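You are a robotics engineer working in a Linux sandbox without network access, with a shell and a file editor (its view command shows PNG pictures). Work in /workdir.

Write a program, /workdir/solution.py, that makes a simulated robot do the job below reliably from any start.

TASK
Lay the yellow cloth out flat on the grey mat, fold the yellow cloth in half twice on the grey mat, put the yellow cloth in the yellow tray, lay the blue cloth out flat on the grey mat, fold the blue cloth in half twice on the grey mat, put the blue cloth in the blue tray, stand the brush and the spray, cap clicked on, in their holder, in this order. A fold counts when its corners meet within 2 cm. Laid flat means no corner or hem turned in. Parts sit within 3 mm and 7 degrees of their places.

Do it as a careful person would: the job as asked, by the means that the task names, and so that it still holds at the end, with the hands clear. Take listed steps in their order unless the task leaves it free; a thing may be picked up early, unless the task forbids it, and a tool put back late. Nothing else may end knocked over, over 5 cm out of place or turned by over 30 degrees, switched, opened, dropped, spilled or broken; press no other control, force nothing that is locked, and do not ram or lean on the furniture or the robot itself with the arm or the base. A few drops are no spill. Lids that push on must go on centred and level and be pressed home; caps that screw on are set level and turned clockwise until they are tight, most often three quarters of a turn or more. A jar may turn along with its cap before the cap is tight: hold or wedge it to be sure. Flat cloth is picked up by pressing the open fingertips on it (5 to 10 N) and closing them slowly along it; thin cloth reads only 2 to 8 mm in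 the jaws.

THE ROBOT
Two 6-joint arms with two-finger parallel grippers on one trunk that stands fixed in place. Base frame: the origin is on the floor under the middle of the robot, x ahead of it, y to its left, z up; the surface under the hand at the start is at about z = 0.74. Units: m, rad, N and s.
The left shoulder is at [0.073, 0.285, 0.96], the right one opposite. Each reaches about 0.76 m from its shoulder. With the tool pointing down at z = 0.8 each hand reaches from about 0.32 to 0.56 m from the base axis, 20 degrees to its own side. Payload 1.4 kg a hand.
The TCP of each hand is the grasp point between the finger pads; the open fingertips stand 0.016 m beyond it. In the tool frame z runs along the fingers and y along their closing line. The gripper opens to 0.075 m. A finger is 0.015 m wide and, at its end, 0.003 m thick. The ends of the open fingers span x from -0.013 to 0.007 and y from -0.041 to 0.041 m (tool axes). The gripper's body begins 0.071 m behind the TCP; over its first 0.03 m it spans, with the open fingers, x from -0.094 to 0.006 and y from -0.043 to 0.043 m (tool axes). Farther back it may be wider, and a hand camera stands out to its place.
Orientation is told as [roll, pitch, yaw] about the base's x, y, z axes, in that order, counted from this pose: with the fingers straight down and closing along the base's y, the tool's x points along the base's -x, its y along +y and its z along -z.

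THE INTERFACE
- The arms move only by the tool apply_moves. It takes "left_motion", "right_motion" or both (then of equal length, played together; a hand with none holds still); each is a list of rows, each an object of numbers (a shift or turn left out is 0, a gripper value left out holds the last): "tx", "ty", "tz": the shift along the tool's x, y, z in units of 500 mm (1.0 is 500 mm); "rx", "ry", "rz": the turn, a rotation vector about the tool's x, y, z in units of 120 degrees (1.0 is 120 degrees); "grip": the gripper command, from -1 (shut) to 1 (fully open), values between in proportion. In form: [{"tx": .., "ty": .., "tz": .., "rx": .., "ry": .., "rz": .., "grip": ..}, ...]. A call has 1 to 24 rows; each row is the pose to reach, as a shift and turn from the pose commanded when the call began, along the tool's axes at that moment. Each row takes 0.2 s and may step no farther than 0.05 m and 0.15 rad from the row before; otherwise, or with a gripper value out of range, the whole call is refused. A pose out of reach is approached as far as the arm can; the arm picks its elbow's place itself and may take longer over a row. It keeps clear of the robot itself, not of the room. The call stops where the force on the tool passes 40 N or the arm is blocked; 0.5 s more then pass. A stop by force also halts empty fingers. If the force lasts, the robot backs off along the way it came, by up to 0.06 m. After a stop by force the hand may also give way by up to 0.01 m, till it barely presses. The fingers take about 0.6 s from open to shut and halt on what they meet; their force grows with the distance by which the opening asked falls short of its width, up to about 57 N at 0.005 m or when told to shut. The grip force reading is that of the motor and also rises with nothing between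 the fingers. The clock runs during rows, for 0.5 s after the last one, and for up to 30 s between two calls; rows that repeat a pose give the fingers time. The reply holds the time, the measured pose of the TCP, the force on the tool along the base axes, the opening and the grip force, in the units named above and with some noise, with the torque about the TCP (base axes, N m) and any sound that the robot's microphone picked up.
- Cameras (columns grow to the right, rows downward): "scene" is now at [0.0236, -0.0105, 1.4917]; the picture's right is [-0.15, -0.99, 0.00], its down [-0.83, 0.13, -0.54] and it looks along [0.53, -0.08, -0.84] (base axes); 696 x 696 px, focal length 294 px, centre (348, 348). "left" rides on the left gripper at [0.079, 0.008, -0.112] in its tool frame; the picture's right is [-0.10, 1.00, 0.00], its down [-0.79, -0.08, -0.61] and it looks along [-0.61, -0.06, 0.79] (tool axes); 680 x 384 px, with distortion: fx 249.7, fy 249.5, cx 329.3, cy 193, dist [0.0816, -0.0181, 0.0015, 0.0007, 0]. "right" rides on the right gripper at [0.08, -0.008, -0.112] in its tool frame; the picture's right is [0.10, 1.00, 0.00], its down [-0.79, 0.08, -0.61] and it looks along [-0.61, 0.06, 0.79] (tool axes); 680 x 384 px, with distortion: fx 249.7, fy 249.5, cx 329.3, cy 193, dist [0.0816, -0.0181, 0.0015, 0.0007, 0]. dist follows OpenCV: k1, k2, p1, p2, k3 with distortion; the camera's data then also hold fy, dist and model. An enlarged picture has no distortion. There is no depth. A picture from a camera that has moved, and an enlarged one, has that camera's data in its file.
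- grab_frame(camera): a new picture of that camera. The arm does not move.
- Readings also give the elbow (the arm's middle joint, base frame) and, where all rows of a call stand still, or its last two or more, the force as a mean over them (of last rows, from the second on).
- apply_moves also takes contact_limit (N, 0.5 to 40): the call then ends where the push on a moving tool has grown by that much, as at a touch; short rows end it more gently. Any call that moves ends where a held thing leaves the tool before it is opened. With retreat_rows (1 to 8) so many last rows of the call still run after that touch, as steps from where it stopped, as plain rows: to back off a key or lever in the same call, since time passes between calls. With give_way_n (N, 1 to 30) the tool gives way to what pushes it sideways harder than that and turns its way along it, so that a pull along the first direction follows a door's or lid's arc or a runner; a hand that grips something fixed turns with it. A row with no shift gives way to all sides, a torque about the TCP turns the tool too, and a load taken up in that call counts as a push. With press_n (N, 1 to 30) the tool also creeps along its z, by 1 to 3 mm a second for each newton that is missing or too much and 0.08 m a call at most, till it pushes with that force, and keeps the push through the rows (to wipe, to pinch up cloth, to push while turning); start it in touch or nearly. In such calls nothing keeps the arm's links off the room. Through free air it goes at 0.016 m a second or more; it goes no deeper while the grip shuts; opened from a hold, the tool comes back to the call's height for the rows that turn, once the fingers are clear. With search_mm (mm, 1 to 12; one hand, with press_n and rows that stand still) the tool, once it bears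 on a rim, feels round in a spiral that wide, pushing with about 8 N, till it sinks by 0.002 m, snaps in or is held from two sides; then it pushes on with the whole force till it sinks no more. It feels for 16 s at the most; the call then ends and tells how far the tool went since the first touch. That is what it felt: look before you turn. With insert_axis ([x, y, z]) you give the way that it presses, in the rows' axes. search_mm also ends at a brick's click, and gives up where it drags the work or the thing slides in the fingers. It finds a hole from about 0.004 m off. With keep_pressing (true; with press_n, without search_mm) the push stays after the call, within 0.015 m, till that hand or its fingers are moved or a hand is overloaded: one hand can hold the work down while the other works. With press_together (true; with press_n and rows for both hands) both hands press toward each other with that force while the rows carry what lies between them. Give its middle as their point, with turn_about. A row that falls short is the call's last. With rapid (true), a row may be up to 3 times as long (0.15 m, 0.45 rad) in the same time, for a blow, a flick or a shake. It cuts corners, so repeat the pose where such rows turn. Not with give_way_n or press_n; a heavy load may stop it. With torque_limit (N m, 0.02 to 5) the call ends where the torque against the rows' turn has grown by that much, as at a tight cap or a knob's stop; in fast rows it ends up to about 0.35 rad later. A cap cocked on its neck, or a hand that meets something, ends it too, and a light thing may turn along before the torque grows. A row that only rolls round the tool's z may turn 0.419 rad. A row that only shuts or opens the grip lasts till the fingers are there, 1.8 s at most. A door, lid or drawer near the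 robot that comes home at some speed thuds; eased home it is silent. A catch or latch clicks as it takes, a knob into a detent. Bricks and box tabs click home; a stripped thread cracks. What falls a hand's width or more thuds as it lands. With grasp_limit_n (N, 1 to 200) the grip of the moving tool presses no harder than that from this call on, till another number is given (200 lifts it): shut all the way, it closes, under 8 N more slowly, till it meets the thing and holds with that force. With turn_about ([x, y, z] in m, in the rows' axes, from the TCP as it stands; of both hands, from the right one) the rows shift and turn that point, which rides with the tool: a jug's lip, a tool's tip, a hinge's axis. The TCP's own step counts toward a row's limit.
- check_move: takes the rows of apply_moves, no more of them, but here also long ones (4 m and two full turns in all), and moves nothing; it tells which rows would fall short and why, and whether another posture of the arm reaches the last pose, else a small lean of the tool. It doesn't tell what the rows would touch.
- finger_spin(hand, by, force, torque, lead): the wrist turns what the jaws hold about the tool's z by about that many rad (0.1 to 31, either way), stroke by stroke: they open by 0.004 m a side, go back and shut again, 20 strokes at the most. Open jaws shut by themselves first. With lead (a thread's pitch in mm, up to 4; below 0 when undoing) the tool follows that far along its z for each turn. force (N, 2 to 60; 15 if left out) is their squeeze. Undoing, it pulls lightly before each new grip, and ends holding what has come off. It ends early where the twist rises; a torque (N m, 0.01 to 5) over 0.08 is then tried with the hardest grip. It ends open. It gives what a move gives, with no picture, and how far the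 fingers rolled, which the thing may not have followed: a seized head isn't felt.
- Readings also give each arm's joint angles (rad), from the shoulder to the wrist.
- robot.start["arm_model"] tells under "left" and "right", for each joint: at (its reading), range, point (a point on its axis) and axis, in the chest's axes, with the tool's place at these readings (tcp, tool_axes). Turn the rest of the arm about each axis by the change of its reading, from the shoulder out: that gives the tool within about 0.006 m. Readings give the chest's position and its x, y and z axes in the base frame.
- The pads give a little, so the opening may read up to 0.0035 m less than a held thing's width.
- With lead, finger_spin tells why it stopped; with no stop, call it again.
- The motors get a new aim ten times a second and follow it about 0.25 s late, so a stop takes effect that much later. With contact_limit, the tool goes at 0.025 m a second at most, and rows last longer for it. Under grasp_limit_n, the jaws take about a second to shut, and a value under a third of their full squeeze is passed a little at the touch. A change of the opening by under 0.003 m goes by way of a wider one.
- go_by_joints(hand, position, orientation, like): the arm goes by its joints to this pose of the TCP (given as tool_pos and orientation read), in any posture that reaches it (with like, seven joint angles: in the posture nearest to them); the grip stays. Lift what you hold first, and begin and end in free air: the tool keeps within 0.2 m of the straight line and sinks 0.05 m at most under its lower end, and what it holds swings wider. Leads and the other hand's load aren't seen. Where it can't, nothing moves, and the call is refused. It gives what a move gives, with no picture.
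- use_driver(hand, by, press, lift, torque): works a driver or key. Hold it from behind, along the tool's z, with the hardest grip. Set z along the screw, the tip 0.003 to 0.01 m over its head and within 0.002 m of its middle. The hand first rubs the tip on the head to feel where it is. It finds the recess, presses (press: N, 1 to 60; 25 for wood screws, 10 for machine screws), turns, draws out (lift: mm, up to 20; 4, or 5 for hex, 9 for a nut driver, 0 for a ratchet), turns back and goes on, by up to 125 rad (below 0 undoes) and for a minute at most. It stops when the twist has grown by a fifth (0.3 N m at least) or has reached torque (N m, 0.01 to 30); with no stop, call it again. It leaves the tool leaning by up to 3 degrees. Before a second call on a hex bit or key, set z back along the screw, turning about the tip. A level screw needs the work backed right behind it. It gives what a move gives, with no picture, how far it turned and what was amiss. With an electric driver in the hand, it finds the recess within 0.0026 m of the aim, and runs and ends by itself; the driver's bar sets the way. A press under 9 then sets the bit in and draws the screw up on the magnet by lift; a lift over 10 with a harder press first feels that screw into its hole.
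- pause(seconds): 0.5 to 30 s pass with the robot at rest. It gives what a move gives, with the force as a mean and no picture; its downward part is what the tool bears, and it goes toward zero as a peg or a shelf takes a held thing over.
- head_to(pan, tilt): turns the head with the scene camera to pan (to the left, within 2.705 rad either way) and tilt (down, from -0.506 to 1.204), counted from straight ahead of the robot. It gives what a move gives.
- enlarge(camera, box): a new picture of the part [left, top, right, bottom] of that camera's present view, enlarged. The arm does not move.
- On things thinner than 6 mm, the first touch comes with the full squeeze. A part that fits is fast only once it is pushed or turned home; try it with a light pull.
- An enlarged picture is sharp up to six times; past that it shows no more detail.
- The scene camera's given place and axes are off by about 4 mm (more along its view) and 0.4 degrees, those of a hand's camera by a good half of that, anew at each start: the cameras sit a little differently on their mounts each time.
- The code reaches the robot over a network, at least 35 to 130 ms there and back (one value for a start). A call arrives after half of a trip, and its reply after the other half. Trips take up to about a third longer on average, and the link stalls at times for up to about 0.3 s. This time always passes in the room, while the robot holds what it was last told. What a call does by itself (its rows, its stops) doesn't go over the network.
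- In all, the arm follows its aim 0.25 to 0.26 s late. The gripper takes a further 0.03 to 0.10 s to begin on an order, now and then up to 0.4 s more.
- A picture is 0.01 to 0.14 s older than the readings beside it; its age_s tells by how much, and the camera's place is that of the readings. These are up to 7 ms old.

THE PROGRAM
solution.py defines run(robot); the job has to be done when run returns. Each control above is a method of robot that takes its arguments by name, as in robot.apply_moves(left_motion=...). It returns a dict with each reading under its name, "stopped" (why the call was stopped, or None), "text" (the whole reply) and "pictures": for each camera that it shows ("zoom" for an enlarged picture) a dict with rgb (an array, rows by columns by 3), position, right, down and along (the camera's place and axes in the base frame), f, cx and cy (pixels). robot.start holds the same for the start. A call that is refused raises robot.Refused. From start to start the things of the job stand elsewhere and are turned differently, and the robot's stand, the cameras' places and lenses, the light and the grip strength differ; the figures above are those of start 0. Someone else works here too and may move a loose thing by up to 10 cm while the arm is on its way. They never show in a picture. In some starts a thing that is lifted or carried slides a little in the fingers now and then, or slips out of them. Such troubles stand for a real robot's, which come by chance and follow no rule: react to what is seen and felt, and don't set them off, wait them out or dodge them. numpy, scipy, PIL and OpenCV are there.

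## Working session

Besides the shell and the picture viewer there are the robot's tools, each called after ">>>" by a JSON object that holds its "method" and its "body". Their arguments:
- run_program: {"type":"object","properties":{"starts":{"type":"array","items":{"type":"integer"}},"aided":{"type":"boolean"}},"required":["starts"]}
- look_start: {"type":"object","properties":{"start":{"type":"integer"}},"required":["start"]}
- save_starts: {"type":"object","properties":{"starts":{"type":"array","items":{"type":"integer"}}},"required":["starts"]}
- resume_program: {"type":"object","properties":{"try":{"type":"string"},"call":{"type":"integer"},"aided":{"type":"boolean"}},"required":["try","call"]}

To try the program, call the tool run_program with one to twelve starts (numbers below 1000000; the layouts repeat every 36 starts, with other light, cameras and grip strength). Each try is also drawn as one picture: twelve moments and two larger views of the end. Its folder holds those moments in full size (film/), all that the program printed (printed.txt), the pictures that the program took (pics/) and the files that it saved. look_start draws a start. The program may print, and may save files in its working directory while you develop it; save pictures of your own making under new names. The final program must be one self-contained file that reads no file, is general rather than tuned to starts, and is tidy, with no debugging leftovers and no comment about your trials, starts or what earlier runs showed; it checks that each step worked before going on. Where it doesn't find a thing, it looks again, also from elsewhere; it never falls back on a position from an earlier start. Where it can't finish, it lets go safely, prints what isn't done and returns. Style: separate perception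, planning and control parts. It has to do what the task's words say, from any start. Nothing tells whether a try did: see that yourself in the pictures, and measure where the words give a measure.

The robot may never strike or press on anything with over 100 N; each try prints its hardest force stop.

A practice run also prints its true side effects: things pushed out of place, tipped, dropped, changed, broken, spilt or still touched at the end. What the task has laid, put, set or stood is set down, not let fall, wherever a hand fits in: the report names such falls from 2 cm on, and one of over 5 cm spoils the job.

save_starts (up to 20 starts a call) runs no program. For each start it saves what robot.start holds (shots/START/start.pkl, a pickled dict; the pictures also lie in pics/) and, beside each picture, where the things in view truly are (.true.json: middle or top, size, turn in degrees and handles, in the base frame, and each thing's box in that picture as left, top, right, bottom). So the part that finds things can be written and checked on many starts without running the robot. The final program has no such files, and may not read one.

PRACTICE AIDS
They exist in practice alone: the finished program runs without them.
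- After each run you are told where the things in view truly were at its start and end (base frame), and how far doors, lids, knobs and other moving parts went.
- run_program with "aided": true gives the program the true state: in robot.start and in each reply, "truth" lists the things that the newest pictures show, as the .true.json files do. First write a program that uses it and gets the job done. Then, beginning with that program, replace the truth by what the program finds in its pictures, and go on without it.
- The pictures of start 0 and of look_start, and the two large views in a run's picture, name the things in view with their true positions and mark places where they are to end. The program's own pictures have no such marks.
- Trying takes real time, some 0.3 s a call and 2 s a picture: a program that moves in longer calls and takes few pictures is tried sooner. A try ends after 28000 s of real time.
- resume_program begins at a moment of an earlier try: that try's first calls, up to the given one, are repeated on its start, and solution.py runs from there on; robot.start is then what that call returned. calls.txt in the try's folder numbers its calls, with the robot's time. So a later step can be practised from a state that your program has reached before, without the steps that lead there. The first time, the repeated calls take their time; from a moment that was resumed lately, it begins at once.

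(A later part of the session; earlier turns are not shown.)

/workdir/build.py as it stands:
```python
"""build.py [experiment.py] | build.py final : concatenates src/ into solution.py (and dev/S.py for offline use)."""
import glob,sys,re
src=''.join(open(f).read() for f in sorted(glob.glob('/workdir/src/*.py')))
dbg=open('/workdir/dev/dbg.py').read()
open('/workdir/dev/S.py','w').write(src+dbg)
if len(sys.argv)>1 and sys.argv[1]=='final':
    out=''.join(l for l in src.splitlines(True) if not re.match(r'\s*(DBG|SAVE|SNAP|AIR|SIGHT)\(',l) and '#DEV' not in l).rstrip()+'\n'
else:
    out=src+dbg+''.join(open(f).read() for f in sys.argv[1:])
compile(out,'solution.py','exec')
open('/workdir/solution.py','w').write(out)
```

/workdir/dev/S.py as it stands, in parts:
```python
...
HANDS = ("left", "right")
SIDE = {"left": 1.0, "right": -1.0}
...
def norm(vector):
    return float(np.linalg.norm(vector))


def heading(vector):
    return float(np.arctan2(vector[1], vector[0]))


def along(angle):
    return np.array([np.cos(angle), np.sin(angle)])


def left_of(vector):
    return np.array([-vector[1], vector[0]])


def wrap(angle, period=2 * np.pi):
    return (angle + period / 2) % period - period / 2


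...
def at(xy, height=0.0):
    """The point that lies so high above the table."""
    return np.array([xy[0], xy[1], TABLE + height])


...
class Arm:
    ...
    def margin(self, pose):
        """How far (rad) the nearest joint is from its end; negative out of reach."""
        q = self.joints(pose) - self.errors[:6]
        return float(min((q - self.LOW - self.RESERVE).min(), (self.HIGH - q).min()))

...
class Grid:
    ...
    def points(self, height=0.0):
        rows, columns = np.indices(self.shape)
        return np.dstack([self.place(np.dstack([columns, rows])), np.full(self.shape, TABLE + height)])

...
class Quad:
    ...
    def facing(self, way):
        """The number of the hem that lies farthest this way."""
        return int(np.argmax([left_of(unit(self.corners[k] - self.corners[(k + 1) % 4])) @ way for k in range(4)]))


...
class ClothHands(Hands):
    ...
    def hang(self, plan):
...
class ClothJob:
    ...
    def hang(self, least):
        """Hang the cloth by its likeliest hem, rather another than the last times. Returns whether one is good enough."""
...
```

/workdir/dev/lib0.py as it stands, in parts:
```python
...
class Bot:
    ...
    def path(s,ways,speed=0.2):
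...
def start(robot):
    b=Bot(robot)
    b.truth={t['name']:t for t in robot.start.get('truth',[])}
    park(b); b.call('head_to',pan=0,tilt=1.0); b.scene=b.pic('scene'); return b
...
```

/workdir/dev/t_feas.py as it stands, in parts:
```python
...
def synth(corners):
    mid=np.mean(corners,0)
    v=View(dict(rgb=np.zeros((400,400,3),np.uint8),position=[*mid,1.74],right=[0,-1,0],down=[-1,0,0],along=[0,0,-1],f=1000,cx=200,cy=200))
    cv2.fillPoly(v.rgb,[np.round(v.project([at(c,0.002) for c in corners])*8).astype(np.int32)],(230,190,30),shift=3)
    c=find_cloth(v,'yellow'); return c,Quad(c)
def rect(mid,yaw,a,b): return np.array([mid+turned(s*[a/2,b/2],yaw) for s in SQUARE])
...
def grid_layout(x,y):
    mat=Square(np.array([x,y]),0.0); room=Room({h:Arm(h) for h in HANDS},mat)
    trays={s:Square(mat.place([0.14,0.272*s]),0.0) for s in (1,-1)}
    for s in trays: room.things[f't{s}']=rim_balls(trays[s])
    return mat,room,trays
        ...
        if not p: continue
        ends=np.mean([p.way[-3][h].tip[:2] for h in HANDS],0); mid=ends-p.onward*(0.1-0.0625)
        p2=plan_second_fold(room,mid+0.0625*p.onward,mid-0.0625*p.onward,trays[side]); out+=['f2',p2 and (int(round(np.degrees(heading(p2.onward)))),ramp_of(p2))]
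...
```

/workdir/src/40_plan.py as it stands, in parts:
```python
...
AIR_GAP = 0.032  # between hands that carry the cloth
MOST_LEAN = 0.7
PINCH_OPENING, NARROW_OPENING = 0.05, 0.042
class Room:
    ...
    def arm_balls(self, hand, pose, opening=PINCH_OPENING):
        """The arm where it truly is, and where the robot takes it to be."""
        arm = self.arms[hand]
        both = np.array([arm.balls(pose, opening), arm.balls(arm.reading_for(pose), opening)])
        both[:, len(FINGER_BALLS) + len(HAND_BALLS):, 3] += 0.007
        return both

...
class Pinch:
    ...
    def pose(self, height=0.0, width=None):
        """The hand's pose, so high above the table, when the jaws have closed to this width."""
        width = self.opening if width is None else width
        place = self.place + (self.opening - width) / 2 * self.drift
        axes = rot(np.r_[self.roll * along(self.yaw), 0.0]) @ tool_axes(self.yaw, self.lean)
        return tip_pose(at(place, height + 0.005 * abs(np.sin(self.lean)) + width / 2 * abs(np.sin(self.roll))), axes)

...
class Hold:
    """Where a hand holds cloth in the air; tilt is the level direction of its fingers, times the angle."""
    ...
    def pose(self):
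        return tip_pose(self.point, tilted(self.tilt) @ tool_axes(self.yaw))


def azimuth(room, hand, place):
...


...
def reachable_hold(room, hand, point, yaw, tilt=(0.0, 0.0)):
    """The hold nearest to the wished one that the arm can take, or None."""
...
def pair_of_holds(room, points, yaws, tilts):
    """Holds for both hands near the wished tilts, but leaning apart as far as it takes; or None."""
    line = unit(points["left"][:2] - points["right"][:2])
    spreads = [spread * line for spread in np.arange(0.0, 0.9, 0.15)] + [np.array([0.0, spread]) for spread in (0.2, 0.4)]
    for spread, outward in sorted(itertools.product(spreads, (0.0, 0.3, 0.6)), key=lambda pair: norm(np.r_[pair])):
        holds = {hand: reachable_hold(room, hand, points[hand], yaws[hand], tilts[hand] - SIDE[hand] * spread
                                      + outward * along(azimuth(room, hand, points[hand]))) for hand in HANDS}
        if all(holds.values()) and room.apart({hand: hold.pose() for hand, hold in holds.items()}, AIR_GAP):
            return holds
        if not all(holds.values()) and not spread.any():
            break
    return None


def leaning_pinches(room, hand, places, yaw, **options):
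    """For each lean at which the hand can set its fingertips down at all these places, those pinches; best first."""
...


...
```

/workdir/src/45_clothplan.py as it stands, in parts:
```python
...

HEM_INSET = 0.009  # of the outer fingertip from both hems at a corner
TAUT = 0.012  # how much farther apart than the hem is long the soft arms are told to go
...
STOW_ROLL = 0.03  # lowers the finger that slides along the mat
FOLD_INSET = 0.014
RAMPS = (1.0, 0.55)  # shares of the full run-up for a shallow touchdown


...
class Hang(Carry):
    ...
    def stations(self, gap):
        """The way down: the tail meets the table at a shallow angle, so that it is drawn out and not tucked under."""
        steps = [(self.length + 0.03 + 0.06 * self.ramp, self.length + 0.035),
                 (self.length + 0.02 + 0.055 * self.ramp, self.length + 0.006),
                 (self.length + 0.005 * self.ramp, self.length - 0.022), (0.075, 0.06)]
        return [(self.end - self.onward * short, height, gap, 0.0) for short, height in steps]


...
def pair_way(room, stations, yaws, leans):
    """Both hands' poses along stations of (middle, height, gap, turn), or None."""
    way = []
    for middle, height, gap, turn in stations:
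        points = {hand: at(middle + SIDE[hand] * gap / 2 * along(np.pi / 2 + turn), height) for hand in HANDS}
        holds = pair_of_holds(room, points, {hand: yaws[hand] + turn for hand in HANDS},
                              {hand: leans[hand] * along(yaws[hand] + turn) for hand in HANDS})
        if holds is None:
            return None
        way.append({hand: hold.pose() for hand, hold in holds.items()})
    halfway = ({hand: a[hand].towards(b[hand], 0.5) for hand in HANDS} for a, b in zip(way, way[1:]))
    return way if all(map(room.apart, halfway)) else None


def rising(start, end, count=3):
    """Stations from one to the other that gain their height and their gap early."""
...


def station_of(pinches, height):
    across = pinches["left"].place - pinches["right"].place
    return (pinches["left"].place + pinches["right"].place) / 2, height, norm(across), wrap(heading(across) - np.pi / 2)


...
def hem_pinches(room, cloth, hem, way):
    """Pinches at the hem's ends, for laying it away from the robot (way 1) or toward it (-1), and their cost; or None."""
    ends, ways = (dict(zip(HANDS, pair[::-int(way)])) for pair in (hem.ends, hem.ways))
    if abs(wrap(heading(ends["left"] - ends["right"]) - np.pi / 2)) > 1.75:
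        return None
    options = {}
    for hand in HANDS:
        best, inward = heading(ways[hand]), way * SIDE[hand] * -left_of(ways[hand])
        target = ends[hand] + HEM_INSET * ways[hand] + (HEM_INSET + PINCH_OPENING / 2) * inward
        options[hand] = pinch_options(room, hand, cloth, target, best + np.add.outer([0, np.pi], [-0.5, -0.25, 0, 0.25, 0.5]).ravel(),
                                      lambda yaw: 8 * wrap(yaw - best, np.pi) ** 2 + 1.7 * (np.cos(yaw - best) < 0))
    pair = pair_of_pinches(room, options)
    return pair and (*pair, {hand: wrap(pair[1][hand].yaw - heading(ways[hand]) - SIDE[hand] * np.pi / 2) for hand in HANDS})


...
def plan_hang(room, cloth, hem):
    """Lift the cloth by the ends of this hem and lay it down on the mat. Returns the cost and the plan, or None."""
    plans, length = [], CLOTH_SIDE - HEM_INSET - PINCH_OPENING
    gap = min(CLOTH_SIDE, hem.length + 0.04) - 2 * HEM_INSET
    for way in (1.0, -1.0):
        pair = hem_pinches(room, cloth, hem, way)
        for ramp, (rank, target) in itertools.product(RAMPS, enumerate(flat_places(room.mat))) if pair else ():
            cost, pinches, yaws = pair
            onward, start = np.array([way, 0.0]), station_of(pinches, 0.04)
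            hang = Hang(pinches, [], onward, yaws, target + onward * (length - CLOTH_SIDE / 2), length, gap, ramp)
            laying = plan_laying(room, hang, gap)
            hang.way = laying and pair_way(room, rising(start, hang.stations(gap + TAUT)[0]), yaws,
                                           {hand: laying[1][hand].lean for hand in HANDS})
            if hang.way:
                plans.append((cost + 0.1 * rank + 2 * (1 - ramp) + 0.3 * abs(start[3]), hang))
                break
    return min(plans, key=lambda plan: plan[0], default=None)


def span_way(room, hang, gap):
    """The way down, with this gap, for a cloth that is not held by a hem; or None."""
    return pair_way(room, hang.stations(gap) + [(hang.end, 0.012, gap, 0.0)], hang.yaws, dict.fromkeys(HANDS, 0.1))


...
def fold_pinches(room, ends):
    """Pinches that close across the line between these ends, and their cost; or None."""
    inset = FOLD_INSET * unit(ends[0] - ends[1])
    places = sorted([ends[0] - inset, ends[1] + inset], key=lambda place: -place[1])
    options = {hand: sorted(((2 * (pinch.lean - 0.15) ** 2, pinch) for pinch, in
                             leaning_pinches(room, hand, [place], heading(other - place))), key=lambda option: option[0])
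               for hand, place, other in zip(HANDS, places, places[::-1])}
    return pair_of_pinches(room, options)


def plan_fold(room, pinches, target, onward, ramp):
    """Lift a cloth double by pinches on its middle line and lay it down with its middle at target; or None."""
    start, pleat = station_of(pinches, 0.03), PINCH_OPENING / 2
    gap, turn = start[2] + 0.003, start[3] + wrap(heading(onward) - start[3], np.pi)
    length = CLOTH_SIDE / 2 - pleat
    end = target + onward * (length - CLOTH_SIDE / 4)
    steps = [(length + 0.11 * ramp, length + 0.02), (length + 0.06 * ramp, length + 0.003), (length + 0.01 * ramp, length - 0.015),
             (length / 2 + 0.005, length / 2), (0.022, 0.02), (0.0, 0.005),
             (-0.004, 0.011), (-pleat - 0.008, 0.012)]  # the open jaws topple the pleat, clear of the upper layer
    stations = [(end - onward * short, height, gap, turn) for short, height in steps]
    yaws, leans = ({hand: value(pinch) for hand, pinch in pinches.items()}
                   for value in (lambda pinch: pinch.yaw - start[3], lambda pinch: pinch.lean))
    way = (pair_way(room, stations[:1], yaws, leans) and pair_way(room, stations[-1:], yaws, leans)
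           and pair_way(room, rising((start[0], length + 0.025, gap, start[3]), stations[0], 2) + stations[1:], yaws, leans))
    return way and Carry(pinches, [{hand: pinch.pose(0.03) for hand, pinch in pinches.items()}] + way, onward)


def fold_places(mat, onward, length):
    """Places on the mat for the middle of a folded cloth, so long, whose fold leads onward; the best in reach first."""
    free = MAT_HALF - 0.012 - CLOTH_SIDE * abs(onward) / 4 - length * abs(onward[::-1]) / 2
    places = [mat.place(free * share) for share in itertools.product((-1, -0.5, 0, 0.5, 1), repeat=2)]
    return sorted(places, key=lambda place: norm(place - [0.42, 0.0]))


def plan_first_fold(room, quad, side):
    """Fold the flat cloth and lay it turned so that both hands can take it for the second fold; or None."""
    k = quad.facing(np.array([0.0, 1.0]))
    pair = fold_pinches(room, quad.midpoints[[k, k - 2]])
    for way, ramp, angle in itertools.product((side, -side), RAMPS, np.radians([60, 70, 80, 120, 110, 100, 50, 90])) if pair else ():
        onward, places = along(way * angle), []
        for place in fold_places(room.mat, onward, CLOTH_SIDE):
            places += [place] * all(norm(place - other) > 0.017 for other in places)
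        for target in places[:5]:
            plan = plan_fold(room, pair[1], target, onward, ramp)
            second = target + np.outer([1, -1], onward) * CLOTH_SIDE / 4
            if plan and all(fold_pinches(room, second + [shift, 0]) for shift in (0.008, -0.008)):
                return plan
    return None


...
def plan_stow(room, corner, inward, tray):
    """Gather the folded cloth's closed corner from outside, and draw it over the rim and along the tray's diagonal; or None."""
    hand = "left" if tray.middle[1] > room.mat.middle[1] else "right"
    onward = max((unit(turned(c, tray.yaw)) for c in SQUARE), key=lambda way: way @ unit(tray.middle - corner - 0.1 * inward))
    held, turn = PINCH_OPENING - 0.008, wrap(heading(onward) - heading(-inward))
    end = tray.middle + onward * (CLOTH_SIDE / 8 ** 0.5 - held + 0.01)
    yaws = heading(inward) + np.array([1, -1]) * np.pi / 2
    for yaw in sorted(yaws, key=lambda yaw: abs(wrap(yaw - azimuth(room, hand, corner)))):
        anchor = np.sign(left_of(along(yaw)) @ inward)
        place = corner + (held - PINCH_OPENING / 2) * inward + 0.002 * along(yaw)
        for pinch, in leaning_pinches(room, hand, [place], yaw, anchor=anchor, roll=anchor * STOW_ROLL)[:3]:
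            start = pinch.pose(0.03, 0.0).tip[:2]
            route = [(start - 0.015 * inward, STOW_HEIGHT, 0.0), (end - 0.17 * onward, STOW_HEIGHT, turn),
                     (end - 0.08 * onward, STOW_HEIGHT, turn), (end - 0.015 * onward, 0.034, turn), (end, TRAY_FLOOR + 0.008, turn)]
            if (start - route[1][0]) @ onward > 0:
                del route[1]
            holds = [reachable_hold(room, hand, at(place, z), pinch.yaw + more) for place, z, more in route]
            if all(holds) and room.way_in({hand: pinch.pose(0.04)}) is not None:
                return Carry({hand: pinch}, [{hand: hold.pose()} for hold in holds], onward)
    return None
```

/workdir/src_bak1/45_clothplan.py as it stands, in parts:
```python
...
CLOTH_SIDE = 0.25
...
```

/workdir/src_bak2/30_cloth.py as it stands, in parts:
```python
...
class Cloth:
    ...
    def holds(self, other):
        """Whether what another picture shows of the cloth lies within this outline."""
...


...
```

```bash
cd /workdir && python3 - <<'EOF'
def sub(f, a, b, n=1):
    s = open(f).read(); assert s.count(a) >= 1, (f, a); open(f, 'w').write(s.replace(a, b) if n == 0 else s.replace(a, b, n))
f = 'src/45_clothplan.py'
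sub(f, 'HEM_INSET = 0.009  # of the outer fingertip from both hems at a corner', 'HEM_INSET, HEM_DEPTH = 0.009, 0.0385  # of a pinch at a hem\'s end: from the side hem, and from the hem itself')
sub(f, "FOLD_INSET = 0.014\n", "FOLD_INSET = 0.014\nTRAIL = 0.6  # the fingers' tilt against the way of a fold, which draws its lower layer out straight\n")
sub(f, "(self.end - self.onward * short, height, gap, 0.0) for short", "(self.end - self.onward * short, height, gap, 0.0, 0.0) for short")
sub(f, '''stations of (middle, height, gap, turn), or None."""
    way = []
    for middle, height, gap, turn in stations:''', '''stations of (middle, height, gap, turn, forward tilt), or None."""
    way = []
    for middle, height, gap, turn, tilt in stations:''')
sub(f, "{hand: leans[hand] * along(yaws[hand] + turn) for hand in HANDS})", "{hand: leans[hand] * along(yaws[hand] + turn) + tilt * along(turn) for hand in HANDS})")
sub(f, "wrap(heading(across) - np.pi / 2)\n", "wrap(heading(across) - np.pi / 2), 0.0\n")
sub(f, "(hang.end, 0.012, gap, 0.0)]", "(hang.end, 0.012, gap, 0.0, 0.0)]")
sub(f, "(HEM_INSET + PINCH_OPENING / 2) * inward", "HEM_DEPTH * inward")
sub(f, "1.7 * (np.cos(yaw - best) < 0))", "1.7 * (np.cos(yaw - best) < 0), NARROW_OPENING)")
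sub(f, "CLOTH_SIDE - HEM_INSET - PINCH_OPENING\n", "CLOTH_SIDE - HEM_DEPTH - NARROW_OPENING / 2\n")
sub(f, "leaning_pinches(room, hand, [place], heading(other - place))), key=lambda option: option[0])\n               for hand, place, other", "leaning_pinches(room, hand, [place], heading(other - place), opening=NARROW_OPENING)),\n                            key=lambda option: option[0])\n               for hand, place, other")
sub(f, "station_of(pinches, 0.03), PINCH_OPENING / 2", "station_of(pinches, 0.03), NARROW_OPENING / 2")
sub(f, '''    steps = [(length + 0.11 * ramp, length + 0.02), (length + 0.06 * ramp, length + 0.003), (length + 0.01 * ramp, length - 0.015),
             (length / 2 + 0.005, length / 2), (0.022, 0.02), (0.0, 0.005),
             (-0.004, 0.011), (-pleat - 0.008, 0.012)]  # the open jaws topple the pleat, clear of the upper layer
    stations = [(end - onward * short, height, gap, turn) for short, height in steps]''', '''    steps = [(length + 0.11 * ramp, length + 0.02, 0.0), (length + 0.06 * ramp, length + 0.003, 0.3),
             (length + 0.01 * ramp, length - 0.015, 0.6), (length / 2 + 0.005, length / 2, 1.0), (0.022, 0.022, 1.0), (0.0, 0.009, 1.0),
             (-0.004, 0.013, 1.0), (-pleat - 0.008, 0.014, 1.0)]  # the open jaws topple the pleat, clear of the upper layer
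    stations = [(end - onward * short, height, gap, turn, -share * TRAIL * onward @ along(turn)) for short, height, share in steps]''')
sub(f, "rising((start[0], length + 0.025, gap, start[3]), stations[0], 2)", "rising((start[0], length + 0.025, gap, start[3], 0.0), stations[0], 2)")
sub(f, "list(map(x))" if 0 else "def fold_places(", '''def trail_of(plan):
    """How far the fingers of the more upright hand trail as a fold is set down."""
    return min(float(np.arcsin(-pose.R[:2, 2] @ plan.onward)) for pose in plan.way[-3].values())


def fold_places(''')
sub(f, "place = corner + (held - PINCH_OPENING / 2)", "place = corner + (held - PINCH_OPENING / 2)")
EOF
python3 build.py dev/e18.py && cat > dev/t_trail.py <<'EOF'
import sys; sys.path.insert(0,'/workdir/dev')
from t_feas import *
for x,y in ((0.383,0.01),(0.433,0.01),(0.433,0.16),(0.483,0.06),(0.483,0.16),(0.533,0.01),(0.533,0.11)):
    mat,room,trays=grid_layout(x,y); cl,q=synth(rect(mat.middle,0.02,0.25,0.25))
    k=q.facing(np.array([0.0,1.0])); pair=fold_pinches(room,q.midpoints[[k,k-2]]); print(mat.middle, flush=True)
    for ang in (130,120,110,100,-100,-110,-120,-130):
        onward=along(np.radians(ang)); out=[]; t=time.time(); places=[]
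        for place in fold_places(mat,onward,0.25): places+=[place]*all(norm(place-o)>0.017 for o in places)
        for ramp in RAMPS:
          for target in places[:4]:
            p=plan_fold(room,pair[1],target,onward,ramp); second=target+np.outer([1,-1],onward)*0.0625
            if p:
                f2=all(fold_pinches(room,second+[s,0]) for s in (0.008,-0.008))
                far=max(HANDS,key=lambda h:p.way[-3][h].p[0]); tw=np.degrees(np.arcsin(abs(p.way[-3][far].R[:2,1]@left_of(onward))))
                out.append(f'r{ramp} {(target-mat.middle).round(2).tolist()} tr{trail_of(p):.2f} tw{tw:.0f} f2={int(f2)}'); break
        print('  ',ang,out,f'{time.time()-t:.1f}s',flush=True)
EOF
python3 dev/t_trail.py
```

```text
[0.383 0.01 ]
   130 [] 0.2s
   120 [] 0.1s
   110 [] 0.2s
   100 [] 0.2s
   -100 [] 0.2s
   -110 [] 0.2s
   -120 [] 0.2s
   -130 [] 0.2s
[0.433 0.01 ]
   130 [] 0.2s
   120 [] 0.2s
   110 [] 0.2s
   100 [] 0.2s
   -100 [] 0.2s
   -110 [] 0.2s
   -120 [] 0.1s
   -130 [] 0.2s
[0.433 0.16 ]
   130 [] 0.1s
   120 [] 0.1s
   110 [] 0.1s
   100 [] 0.2s
   -100 [] 0.3s
   -110 [] 0.1s
   -120 [] 0.1s
   -130 [] 0.3s
[0.483 0.06 ]
   130 ['r1.0 [-0.01, -0.01] tr0.60 tw22 f2=0', 'r0.55 [-0.01, -0.01] tr0.60 tw22 f2=0'] 0.2s
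   120 ['r1.0 [0.0, -0.04] tr0.60 tw29 f2=0', 'r0.55 [0.0, -0.04] tr0.60 tw29 f2=0'] 0.3s
   110 ['r1.0 [-0.02, -0.06] tr0.41 tw38 f2=1', 'r0.55 [-0.02, -0.06] tr0.41 tw38 f2=1'] 0.6s
   100 ['r1.0 [-0.02, -0.07] tr0.39 tw42 f2=1', 'r0.55 [-0.02, -0.07] tr0.39 tw42 f2=1'] 1.0s
   -100 ['r1.0 [-0.02, -0.04] tr0.39 tw42 f2=1', 'r0.55 [-0.02, -0.04] tr0.39 tw42 f2=1'] 1.3s
   -110 ['r1.0 [-0.02, -0.06] tr0.45 tw32 f2=1', 'r0.55 [-0.02, -0.06] tr0.45 tw32 f2=1'] 0.8s
   -120 ['r1.0 [0.0, -0.04] tr0.60 tw25 f2=0', 'r0.55 [0.0, -0.04] tr0.60 tw25 f2=0'] 0.3s
   -130 ['r1.0 [-0.01, -0.01] tr0.60 tw13 f2=0', 'r0.55 [-0.01, -0.01] tr0.60 tw13 f2=0'] 0.4s
[0.483 0.16 ]
   130 ['r1.0 [0.02, -0.03] tr0.57 tw32 f2=0', 'r0.55 [0.02, -0.03] tr0.57 tw32 f2=0'] 0.4s
   120 ['r1.0 [0.02, -0.04] tr0.53 tw40 f2=0', 'r0.55 [0.02, -0.04] tr0.53 tw40 f2=0'] 0.5s
   110 [] 0.3s
   100 ['r1.0 [0.02, -0.07] tr0.32 tw52 f2=0', 'r0.55 [0.02, -0.07] tr0.32 tw52 f2=0'] 0.8s
   -100 [] 0.1s
   -110 [] 0.1s
   -120 ['r0.55 [-0.02, -0.04] tr0.57 tw20 f2=1'] 0.4s
   -130 ['r0.55 [-0.02, -0.03] tr0.57 tw10 f2=0'] 0.3s
[0.533 0.01 ]
   130 ['r1.0 [-0.02, -0.01] tr0.59 tw19 f2=0', 'r0.55 [-0.02, -0.01] tr0.59 tw19 f2=0'] 0.3s
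   120 ['r1.0 [-0.02, 0.0] tr0.59 tw29 f2=0', 'r0.55 [-0.02, 0.0] tr0.59 tw29 f2=0'] 0.3s
   110 ['r1.0 [-0.02, 0.0] tr0.58 tw39 f2=0', 'r0.55 [-0.02, 0.0] tr0.58 tw39 f2=0'] 0.5s
   100 ['r1.0 [-0.02, 0.0] tr0.39 tw45 f2=1', 'r0.55 [-0.02, 0.0] tr0.39 tw45 f2=1'] 0.8s
   -100 ['r1.0 [-0.02, -0.04] tr0.40 tw46 f2=1', 'r0.55 [-0.02, 0.0] tr0.41 tw43 f2=1'] 0.8s
   -110 ['r1.0 [-0.02, -0.06] tr0.36 tw44 f2=0', 'r0.55 [-0.02, 0.0] tr0.59 tw38 f2=0'] 0.4s
   -120 ['r1.0 [-0.02, -0.04] tr0.59 tw34 f2=0', 'r0.55 [-0.02, 0.0] tr0.59 tw29 f2=0'] 0.2s
   -130 ['r1.0 [-0.02, -0.01] tr0.59 tw21 f2=0', 'r0.55 [-0.02, -0.01] tr0.59 tw21 f2=0'] 0.2s
[0.533 0.11 ]
   130 ['r1.0 [-0.02, -0.03] tr0.57 tw27 f2=0', 'r0.55 [-0.02, -0.03] tr0.57 tw27 f2=0'] 0.2s
   120 ['r1.0 [-0.02, -0.04] tr0.55 tw35 f2=0', 'r0.55 [-0.02, -0.04] tr0.55 tw35 f2=0'] 0.2s
   110 ['r1.0 [-0.02, -0.06] tr0.55 tw42 f2=0', 'r0.55 [-0.02, -0.06] tr0.55 tw42 f2=0'] 0.3s
   100 ['r1.0 [-0.02, -0.07] tr0.37 tw48 f2=1', 'r0.55 [-0.02, -0.07] tr0.37 tw48 f2=1'] 0.6s
   -100 [] 0.0s
   -110 [] 0.0s
   -120 [] 0.0s
   -130 [] 0.0s
```

```bash
cd /workdir && python3 - <<'EOF'
def sub(f, a, b, n=1):
    s = open(f).read(); assert s.count(a) >= 1, (f, a); open(f, 'w').write(s.replace(a, b) if n == 0 else s.replace(a, b, n))
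f = 'src/40_plan.py'
sub(f, '''for spread in (0.2, 0.4)]
''', '''for spread in (0.2, 0.4, 0.6)]
''')
sub(f, '''        holds = {hand: reachable_hold(room, hand, points[hand], yaws[hand], tilts[hand] - SIDE[hand] * spread
                                      + outward * along(azimuth(room, hand, points[hand]))) for hand in HANDS}
''', '''        holds = {}
        for hand in HANDS:
            tilt = tilts[hand] - SIDE[hand] * spread + outward * along(azimuth(room, hand, points[hand]))
            tilt = (tilt @ line) * line + np.clip(tilt @ left_of(line), -MOST_ROLL, MOST_ROLL) * left_of(line)
            holds[hand] = reachable_hold(room, hand, points[hand], yaws[hand], tilt)
''')
sub(f, "MOST_LEAN = 0.7", "MOST_LEAN, MOST_ROLL = 0.7, 0.62")
f = 'src/45_clothplan.py'
sub(f, '''    steps = [(length + 0.11 * ramp, length + 0.02, 0.0), (length + 0.06 * ramp, length + 0.003, 0.3),
             (length + 0.01 * ramp, length - 0.015, 0.6), (length / 2 + 0.005, length / 2, 1.0), (0.022, 0.022, 1.0), (0.0, 0.009, 1.0),
''', '''    steps = [(length + 0.02 + 0.1 * ramp, length + 0.02, 0.0), (length + 0.02 + 0.05 * ramp, length + 0.003, 0.3),
             (length + 0.025, length - 0.015, 0.6), (length / 2 + 0.03, length / 2, 1.0), (0.055, 0.03, 1.0), (0.016, 0.026, 1.0), (0.0, 0.009, 1.0),
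''')
EOF
cat > dev/t_trail.py <<'EOF'
import sys; sys.path.insert(0,'/workdir/dev')
from t_feas import *
def trails(p): return [round(float(np.arcsin(-p.way[-3][h].R[:2,2]@p.onward)),2) for h in HANDS]
for x,y in ((0.383,0.01),(0.433,0.01),(0.433,0.16),(0.483,0.06),(0.483,0.16),(0.533,0.01),(0.533,0.11)):
    mat,room,trays=grid_layout(x,y); cl,q=synth(rect(mat.middle,0.02,0.25,0.25))
    k=q.facing(np.array([0.0,1.0])); pair=fold_pinches(room,q.midpoints[[k,k-2]]); print(mat.middle, flush=True)
    for ang in (120,110,100,-100,-110,-120,60,-60):
        onward=along(np.radians(ang)); out=[]; t=time.time(); places=[]
        for place in fold_places(mat,onward,0.25): places+=[place]*all(norm(place-o)>0.017 for o in places)
        places=[tg for tg in places if all(fold_pinches(room,tg+np.outer([1,-1],onward)*0.0625+[s,0]) for s in (0.008,-0.008))]
        for ramp,target in itertools.product(RAMPS,places[:8]):
            p=plan_fold(room,pair[1],target,onward,ramp)
            if p:
                far=max(HANDS,key=lambda h:p.way[-3][h].p[0]); tw=np.degrees(np.arcsin(abs(p.way[-3][far].R[:2,1]@left_of(onward))))
                out.append(f'r{ramp} {(target-mat.middle).round(2).tolist()} tr{trails(p)} tw{tw:.0f}'); break
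        print('  ',ang,len(places),out,f'{time.time()-t:.1f}s',flush=True)
EOF
python3 build.py dev/e18.py; python3 dev/t_trail.py
```

```text
[0.383 0.01 ]
   120 15 [] 4.4s
   110 15 [] 4.9s
   100 15 [] 5.2s
   -100 15 [] 4.5s
   -110 15 [] 4.8s
   -120 15 [] 4.7s
   60 15 [] 4.7s
   -60 15 [] 4.9s
[0.433 0.01 ]
   120 9 [] 2.9s
   110 10 [] 3.3s
   100 10 [] 3.4s
   -100 10 [] 3.4s
   -110 10 [] 3.3s
   -120 10 [] 3.2s
   60 10 ['r1.0 [0.01, 0.0] tr[0.59, -0.26] tw16'] 3.3s
   -60 9 ['r1.0 [0.01, 0.0] tr[-0.16, 0.59] tw18'] 2.9s
[0.433 0.16 ]
   120 0 [] 0.5s
   110 3 [] 1.2s
   100 7 [] 2.0s
   -100 10 [] 1.6s
   -110 10 [] 1.6s
   -120 4 [] 0.9s
   60 4 [] 0.8s
   -60 0 [] 0.3s
[0.483 0.06 ]
   120 0 [] 0.3s
   110 4 ['r1.0 [-0.02, -0.06] tr[0.61, 0.41] tw36'] 1.0s
   100 11 ['r1.0 [-0.02, -0.07] tr[0.62, 0.39] tw42'] 2.6s
   -100 15 ['r1.0 [-0.02, -0.04] tr[0.39, 0.62] tw41'] 2.8s
   -110 13 ['r1.0 [-0.02, -0.06] tr[0.41, 0.61] tw36'] 2.3s
   -120 7 ['r0.55 [-0.02, 0.0] tr[0.6, 0.6] tw21'] 1.7s
   60 7 ['r1.0 [-0.02, -0.04] tr[0.59, -0.35] tw15'] 1.7s
   -60 0 [] 0.6s
[0.483 0.16 ]
   120 0 [] 0.6s
   110 0 [] 0.6s
   100 3 [] 1.2s
   -100 11 [] 2.0s
   -110 14 [] 2.0s
   -120 4 [] 0.9s
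   60 4 [] 1.0s
   -60 0 [] 0.4s
[0.533 0.01 ]
   120 0 [] 0.2s
   110 0 [] 0.2s
   100 3 ['r0.55 [-0.02, 0.0] tr[0.67, 0.39] tw45'] 0.8s
   -100 4 ['r1.0 [-0.02, -0.04] tr[0.22, 0.67] tw46'] 1.0s
   -110 0 [] 0.2s
   -120 0 [] 0.2s
   60 0 [] 0.3s
   -60 0 [] 0.3s
[0.533 0.11 ]
   120 0 [] 0.3s
   110 0 [] 0.3s
   100 1 ['r1.0 [-0.02, -0.07] tr[0.72, 0.37] tw48'] 0.6s
   -100 5 [] 0.9s
   -110 2 [] 0.5s
   -120 0 [] 0.3s
   60 0 [] 0.3s
   -60 0 [] 0.3s
```

```bash
cd /workdir && cat > dev/t_tr2.py <<'EOF'
import sys; sys.path.insert(0,'/workdir/dev')
from t_feas import *
mat,room,trays=grid_layout(0.433,0.01)
for ang in (110,60):
  onward=along(np.radians(ang)); turn=wrap(np.radians(ang),np.pi); gap=0.228
  for short,h in ((0.22,0.124),(0.13,0.09),(0.08,0.05),(0,0.009),(-0.03,0.014)):
    end=mat.place([0.02,0.0])+onward*0.042; mid=end-onward*short
    for tr in (0,0.3,0.6):
        o=[]; P={}
        for hand in HANDS:
            pt=at(mid+SIDE[hand]*gap/2*along(np.pi/2+turn),h); yaw=-SIDE[hand]*np.pi/2+turn
            hold=reachable_hold(room,hand,pt,yaw,0.1*along(yaw)-tr*onward)
            p0=Hold(pt,float(np.clip(yaw,azimuth(room,hand,pt)-1.8,azimuth(room,hand,pt)+1.8)),0.1*along(yaw)-tr*onward).pose()
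            o+=[hand[0],pt[:2].round(2).tolist(),hold and hold.tilt.round(2).tolist(),'m%.2f g%.3f'%(room.arms[hand].margin(p0),room.gap(hand,p0))]
            if hold: P[hand]=hold.pose()
        print(ang,short,tr,*o,len(P)==2 and round(min(map(clearance,*(room.arm_balls(h,P[h]) for h in HANDS))),3))
EOF
python3 dev/t_tr2.py
```

```text
110 0.22 0 l [0.62, -0.12] [0.63, -0.57] m-0.49 g0.107 r [0.41, -0.2] [0.09, 0.03] m0.60 g0.125 -0.0
110 0.22 0.3 l [0.62, -0.12] [0.57, -0.73] m-0.49 g0.114 r [0.41, -0.2] [0.2, -0.25] m0.60 g0.119 0.007
110 0.22 0.6 l [0.62, -0.12] [0.43, -0.84] m-0.49 g0.114 r [0.41, -0.2] [0.3, -0.53] m0.54 g0.100 -0.005
110 0.13 0 l [0.59, -0.03] [0.41, -0.35] m-0.49 g0.108 r [0.38, -0.11] [0.09, 0.03] m0.70 g0.087 -0.002
110 0.13 0.3 l [0.59, -0.03] [0.26, -0.48] m-0.49 g0.116 r [0.38, -0.11] [0.2, -0.25] m0.59 g0.074 -0.003
110 0.13 0.6 l [0.59, -0.03] [0.2, -0.65] m-0.07 g0.128 r [0.38, -0.11] [0.3, -0.53] m0.41 g0.055 -0.007
110 0.08 0 l [0.57, 0.01] [0.26, -0.23] m-0.49 g0.103 r [0.36, -0.06] [0.09, 0.03] m0.81 g0.054 -0.003
110 0.08 0.3 l [0.57, 0.01] [0.18, -0.41] m-0.49 g0.110 r [0.36, -0.06] [0.2, -0.25] m0.63 g0.040 0.001
110 0.08 0.6 l [0.57, 0.01] [0.11, -0.6] m0.27 g0.089 r [0.36, -0.06] [0.3, -0.53] m0.37 g0.028 -0.015
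110 0 0 l [0.55, 0.09] [0.09, -0.11] m-0.49 g0.085 r [0.33, 0.01] [0.09, 0.03] m0.81 g0.023 0.005
110 0 0.3 l [0.55, 0.09] [0.01, -0.32] m0.26 g0.071 r [0.33, 0.01] [0.2, -0.25] m0.53 g0.013 -0.005
110 0 0.6 l [0.55, 0.09] [0.11, -0.6] m0.24 g0.036 r [0.33, 0.01] [0.37, -0.45] m0.08 g0.013 0.003
110 -0.03 0 l [0.54, 0.12] [-0.0, -0.07] m-0.03 g0.058 r [0.32, 0.04] [0.09, 0.03] m0.71 g0.013 0.004
110 -0.03 0.3 l [0.54, 0.12] [0.01, -0.32] m0.25 g0.053 r [0.32, 0.04] None m0.37 g0.002 False
110 -0.03 0.6 l [0.54, 0.12] [0.11, -0.6] m0.23 g0.043 r [0.32, 0.04] None m-0.49 g0.003 False
60 0.22 0 l [0.27, -0.09] [0.09, -0.05] m0.40 g0.040 r [0.46, -0.2] [-0.09, 0.05] m0.33 g0.132 0.009
60 0.22 0.3 l [0.27, -0.09] [-0.06, -0.31] m0.66 g0.042 r [0.46, -0.2] [-0.14, -0.19] m-0.03 g0.100 0.023
60 0.22 0.6 l [0.27, -0.09] [-0.21, -0.57] m0.90 g0.045 r [0.46, -0.2] [0.0, -0.37] m-0.56 g0.093 0.008
60 0.13 0 l [0.31, -0.01] [0.09, -0.05] m0.63 g0.049 r [0.51, -0.12] [-0.09, 0.05] m0.20 g0.083 0.025
60 0.13 0.3 l [0.31, -0.01] [-0.06, -0.31] m0.78 g0.054 r [0.51, -0.12] [0.04, -0.1] m-0.49 g0.091 0.015
60 0.13 0.6 l [0.31, -0.01] [-0.21, -0.57] m0.89 g0.057 r [0.51, -0.12] [0.08, -0.29] m-0.50 g0.087 0.001
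60 0.08 0 l [0.34, 0.03] [0.09, -0.05] m0.80 g0.037 r [0.53, -0.08] [0.0, 0.09] m-0.33 g0.082 0.024
60 0.08 0.3 l [0.34, 0.03] [-0.06, -0.31] m0.89 g0.054 r [0.53, -0.08] [0.13, -0.04] m-0.49 g0.088 0.009
60 0.08 0.6 l [0.34, 0.03] [-0.21, -0.57] m0.92 g0.069 r [0.53, -0.08] [0.25, -0.17] m-0.49 g0.084 -0.002
60 0 0 l [0.38, 0.1] [0.09, -0.05] m0.96 g0.073 r [0.57, -0.01] [0.26, 0.25] m-0.49 g0.091 0.013
60 0 0.3 l [0.38, 0.1] [-0.06, -0.31] m0.94 g0.074 r [0.57, -0.01] [0.29, 0.09] m-0.49 g0.074 0.011
60 0 0.6 l [0.38, 0.1] [-0.21, -0.57] m0.85 g0.042 r [0.57, -0.01] [0.4, -0.03] m-0.49 g0.043 -0.003
60 -0.03 0 l [0.39, 0.13] [0.09, -0.05] m0.94 g0.080 r [0.59, 0.02] [0.34, 0.31] m-0.49 g0.089 0.016
60 -0.03 0.3 l [0.39, 0.13] [-0.06, -0.31] m0.89 g0.063 r [0.59, 0.02] [0.36, 0.15] m-0.49 g0.079 0.01
60 -0.03 0.6 l [0.39, 0.13] [-0.21, -0.57] m0.75 g0.040 r [0.59, 0.02] [0.47, 0.04] m-0.49 g0.047 0.003
```

```bash
cd /workdir && python3 - <<'EOF'
def sub(f, a, b, n=1):
    s = open(f).read(); assert s.count(a) >= 1, (f, a); open(f, 'w').write(s.replace(a, b) if n == 0 else s.replace(a, b, n))
f = 'src/45_clothplan.py'
sub(f, 'def plan_fold(room, pinches, target, onward, ramp):', 'def plan_fold(room, pinches, target, onward, ramp, trail=0.0):')
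sub(f, '-share * TRAIL * onward', '-share * trail * onward')
sub(f, '''    steps = [(length + 0.02 + 0.1 * ramp, length + 0.02, 0.0), (length + 0.02 + 0.05 * ramp, length + 0.003, 0.3),
             (length + 0.025, length - 0.015, 0.6),''', '''    steps = [(length + 0.11 * ramp, length + 0.02, 0.0), (length + 0.015 + 0.05 * ramp, length + 0.003, 0.3),
             (length + 0.02, length - 0.015, 0.6),''')
sub(f, '''    for way, ramp, angle in itertools.product((side, -side), RAMPS, np.radians([60, 70, 80, 120, 110, 100, 50, 90])) if pair else ():
''', '''    for trail, way, ramp, angle in itertools.product(TRAILS, (side, -side), RAMPS, np.radians(ANGLES)) if pair else ():
''')
sub(f, '''        for target in places[:5]:
            plan = plan_fold(room, pair[1], target, onward, ramp)
            second = target + np.outer([1, -1], onward) * CLOTH_SIDE / 4
            if plan and all(fold_pinches(room, second + [shift, 0]) for shift in (0.008, -0.008)):
                return plan
''', '''        for target in places[:5]:
            plan = plan_fold(room, pair[1], target, onward, ramp, trail)
            second = target + np.outer([1, -1], onward) * CLOTH_SIDE / 4
            if plan and all(fold_pinches(room, second + [shift, 0]) for shift in (0.008, -0.008)):
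                return plan
''')
sub(f, "TRAIL = 0.6  #", "ANGLES = [60, 70, 80, 120, 110, 100, 50, 90]\nTRAILS = [0.0]  #")
sub(f, '''    return min(float(np.arcsin(-pose.R[:2, 2] @ plan.onward)) for pose in plan.way[-3].values())''', '''    return [round(float(np.arcsin(-pose.R[:2, 2] @ plan.onward)), 2) for pose in plan.way[-3].values()]''')
EOF
python3 build.py dev/e18.py; sed -i 's/def ramp_of(p):.*/def ramp_of(p): return round((norm(np.mean([p.way[-9][h].tip[:2]-p.way[-3][h].tip[:2] for h in HANDS],0))-0.104)\/0.11,1),trail_of(p)/; s/(0.1-0.0625)/(0.104-0.0625)/g' dev/t_feas.py; (python3 dev/t_feas.py 0.383 0.433 > /tmp/f1.txt & python3 dev/t_feas.py 0.483 0.533 > /tmp/f2.txt; wait); cat /tmp/f1.txt /tmp/f2.txt; grep -h -A14 ' fold1' runs/033_*/log.txt | grep 'SEEN.*fold1' | cut -c1-150
```

```text
[ 0.383 -0.04 ] | f1 (60, (0.5, [0.0, -0.18])) f2 (0, (1.0, [0.0, 0.0])) [0.05 0.05] st (45, 0.2) | f1 (-60, (0.6, [-0.17, 0.0])) f2 (0, (1.0, [0.0, 0.0])) [ 0.05 -0.05] st (-45, 0.1) 8s
[0.383 0.01 ] | f1 (60, (0.6, [0.0, -0.18])) f2 (0, (1.0, [0.0, 0.0])) [0.05 0.05] st (45, 0.1) | f1 (-60, (0.6, [-0.17, -0.0])) f2 (0, (1.0, [0.0, -0.0])) [ 0.05 -0.05] st (-45, 0.1) 8s
[0.383 0.06 ] | f1 (60, (0.6, [0.0, -0.27])) f2 (0, (1.0, [0.0, 0.0])) [0.05 0.05] st (45, 0.1) | f1 (-60, (0.6, [-0.17, -0.0])) f2 (0, (1.0, [0.0, 0.0])) [ 0.05 -0.05] st (-45, 0.2) 7s
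[0.383 0.11 ] | f1 (60, (0.6, [0.0, -0.28])) f2 (0, (1.0, [0.0, 0.0])) [0.05 0.05] st (45, 0.1) | f1 (-60, (0.6, [-0.08, -0.0])) f2 (0, (1.0, [0.0, 0.0])) [ 0.05 -0.05] st (-45, 0.3) 5s
[0.383 0.16 ] | f1 (60, (0.6, [-0.0, -0.47])) f2 (0, (1.0, [0.0, -0.12])) [0.05 0.05] st (45, 0.1) | f1 (60, (0.6, [-0.0, -0.47])) f2 (-90, (1.0, [-0.57, 0.49])) [ 0.1  -0.05] st (-45, 0.6) 10s
[ 0.433 -0.04 ] | f1 (60, (1.0, [0.0, -0.26])) f2 (0, (1.0, [0.0, 0.0])) [0.   0.05] st (45, 0.2) | f1 (-60, (1.0, [-0.26, -0.0])) f2 (0, (1.0, [0.0, -0.0])) [ 0.   -0.05] st (-45, 0.1) 2s
[0.433 0.01 ] | f1 (60, (1.0, [0.0, -0.26])) f2 (0, (1.0, [0.0, 0.0])) [0.   0.05] st (45, 0.1) | f1 (-60, (1.0, [-0.26, -0.0])) f2 (0, (1.0, [0.0, 0.0])) [ 0.   -0.05] st (-45, 0.1) 1s
[0.433 0.06 ] | f1 (60, (1.0, [-0.0, -0.26])) f2 (0, (1.0, [0.0, 0.0])) [0.   0.05] st (45, 0.1) | f1 (-60, (1.0, [-0.26, -0.0])) f2 (0, (1.0, [0.0, 0.0])) [ 0.   -0.05] st (-45, 0.2) 2s
[0.433 0.11 ] | f1 (60, (1.0, [0.0, -0.36])) f2 (0, (1.0, [0.0, 0.0])) [0.   0.05] st (45, 0.1) | f1 (-70, (1.0, [-0.29, -0.0])) f2 (0, (1.0, [0.0, 0.0])) [ 0.   -0.05] st (-45, 0.3) 2s
[0.433 0.16 ] | f1 (60, (1.0, [-0.0, -0.56])) f2 (0, (1.0, [0.0, -0.12])) [0.   0.05] st (45, 0.1) | f1 (-120, (1.0, [0.01, 0.27])) f2 (0, (1.0, [0.0, -0.0])) [ 0.   -0.05] st (-45, 0.4) 2s
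[ 0.483 -0.04 ] | f1 (70, (1.0, [-0.0, -0.45])) f2 (0, (1.0, [0.0, 0.0])) [-0.05  0.05] st (45, 0.2) | f1 (-60, (1.0, [-0.43, -0.0])) f2 (0, (1.0, [0.0, -0.0])) [-0.05 -0.05] st (-45, 0.1) 3s
[0.483 0.01 ] | f1 (60, (1.0, [-0.0, -0.43])) f2 (0, (1.0, [0.0, 0.0])) [-0.05  0.05] st (45, 0.1) | f1 (-60, (1.0, [-0.43, 0.0])) f2 (0, (1.0, [0.0, -0.0])) [-0.05 -0.05] st (-45, 0.1) 2s
[0.483 0.06 ] | f1 (60, (1.0, [0.0, -0.43])) f2 (0, (1.0, [0.0, 0.0])) [-0.05  0.05] st (45, 0.1) | f1 (-70, (1.0, [-0.46, -0.0])) f2 (0, (1.0, [0.0, -0.0])) [-0.05 -0.05] st (-45, 0.2) 3s
[0.483 0.11 ] | f1 (60, (1.0, [0.0, -0.54])) f2 (0, (1.0, [0.0, 0.0])) [-0.05  0.05] st (45, 0.1) | f1 (-70, (1.0, [-0.28, 0.0])) f2 (0, (1.0, [-0.0, -0.0])) [-0.05 -0.05] st (-45, 0.3) 3s
[0.483 0.16 ] | f1 (60, (1.0, [0.0, -0.73])) f2 (0, (1.0, [0.0, -0.12])) [-0.05  0.05] st (45, 0.1) | f1 (-120, (0.5, [0.0, 0.44])) f2 (0, (1.0, [0.0, -0.0])) [-0.05 -0.05] st (-45, 0.4) 5s
[ 0.533 -0.04 ] | f1 (80, (1.0, [-0.0, -0.5])) f2 (0, (1.0, [0.0, 0.0])) [-0.05  0.05] st (45, 0.4) | f1 (-80, (1.0, [-0.7, 0.2])) f2 (0, (1.0, [-0.08, 0.0])) [-0.05 -0.05] st (-45, 0.2) 7s
[0.533 0.01 ] | f1 (80, (1.0, [0.2, -0.64])) f2 (0, (1.0, [0.0, 0.0])) [-0.05  0.05] st (45, 0.3) | f1 (-80, (1.0, [-0.57, 0.19])) f2 (0, (1.0, [0.0, 0.0])) [-0.05 -0.05] st (-45, 0.3) 5s
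[0.533 0.06 ] | f1 (80, (1.0, [0.2, -0.75])) f2 (0, (1.0, [0.0, -0.07])) [-0.05  0.05] st (45, 0.2) | f1 (-80, (1.0, [-0.57, 0.0])) f2 (0, (1.0, [0.0, 0.0])) [-0.05 -0.05] st (-45, 0.4) 4s
[0.533 0.11 ] | f1 (100, (1.0, [0.25, 0.0])) f2 (0, (1.0, [0.0, -0.14])) [-0.05  0.05] st (45, 0.1) | f1 (-80, (1.0, [-0.41, -0.0])) f2 (0, (1.0, [0.0, -0.0])) [-0.05 -0.05] st (-45, 0.5) 4s
[0.533 0.16 ] | f1 None | f1 None 0s
SEEN yellow fold1 d017 A=319 len [261, 119, 256, 134] cgap [6, 11, 6, 2] hgap 6 tips [1.0, 0.0, 0.9, 0.9] over -24 [#130 t=197.0 real=556]
SEEN blue fold1 d013 A=327 len [125, 262, 126, 274] cgap [22, 10, 7, 7] hgap 17 tips [0.0, 0.1, 0.9, 1.0] over -22 [#122 t=187.5 real=556]
SEEN blue fold1 d027 A=319 len [124, 261, 124, 256] cgap [6, 2, 8, 5] hgap 4 tips [0.2, 0.7, 0.4, 0.9] over -27 [#246 t=411.0 real=1439]
SEEN blue fold1 d035 A=324 len [130, 262, 125, 253] cgap [2, 2, 10, 2] hgap 4 tips [0.9, 1.0, 1.0, 1.0] over -14 [#236 t=367.9 real=1164]
SEEN yellow fold1 d009 A=328 len [257, 130, 255, 126] cgap [2, 4, 1, 0] hgap 2 tips [1.0, 1.0, 0.6, 1.0] over -10 [#90 t=134.5 real=370]
SEEN yellow fold1 d029 A=341 len [255, 120, 256, 147] cgap [2, 3, 3, 6] hgap 6 tips [1.0, 1.0, 0.7, 0.8] over -5 [#221 t=349.0 real=1200]
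SEEN blue fold1 d015 A=321 len [251, 123, 266, 128] cgap [4, 7, 9, 12] hgap 4 tips [0.7, 0.7, 0.5, 0.0] over -21 [#117 t=175.0 real=554]
SEEN blue fold1 d009 A=321 len [126, 247, 127, 262] cgap [9, 4, 2, 4] hgap 10 tips [0.6, 0.9, 0.2, 0.9] over -24 [#89 t=129.2 real=368]
SEEN blue fold1 d015 A=307 len [229, 134, 236, 136] cgap [15, 2, 10, 5] hgap 17 tips [0.0, 0.3, 0.9, 0.8] over -25 [#118 t=171.9 real=558]
SEEN blue fold1 d027 A=332 len [144, 251, 111, 270] cgap [11, 5, 8, 13] hgap 9 tips [1.0, 0.6, 0.8, 0.0] over -24 [#234 t=361.3 real=1294]
SEEN blue fold1 d031 A=336 len [129, 260, 132, 258] cgap [5, 10, 5, 6] hgap 9 tips [0.7, 0.8, 0.2, 0.9] over -26 [#256 t=391.2 real=1540]
SEEN yellow fold1 d033 A=334 len [262, 130, 254, 130] cgap [3, 6, 0, 1] hgap 4 tips [1.0, 0.9, 0.5, 0.8] over -8 [#221 t=309.8 real=903]
```

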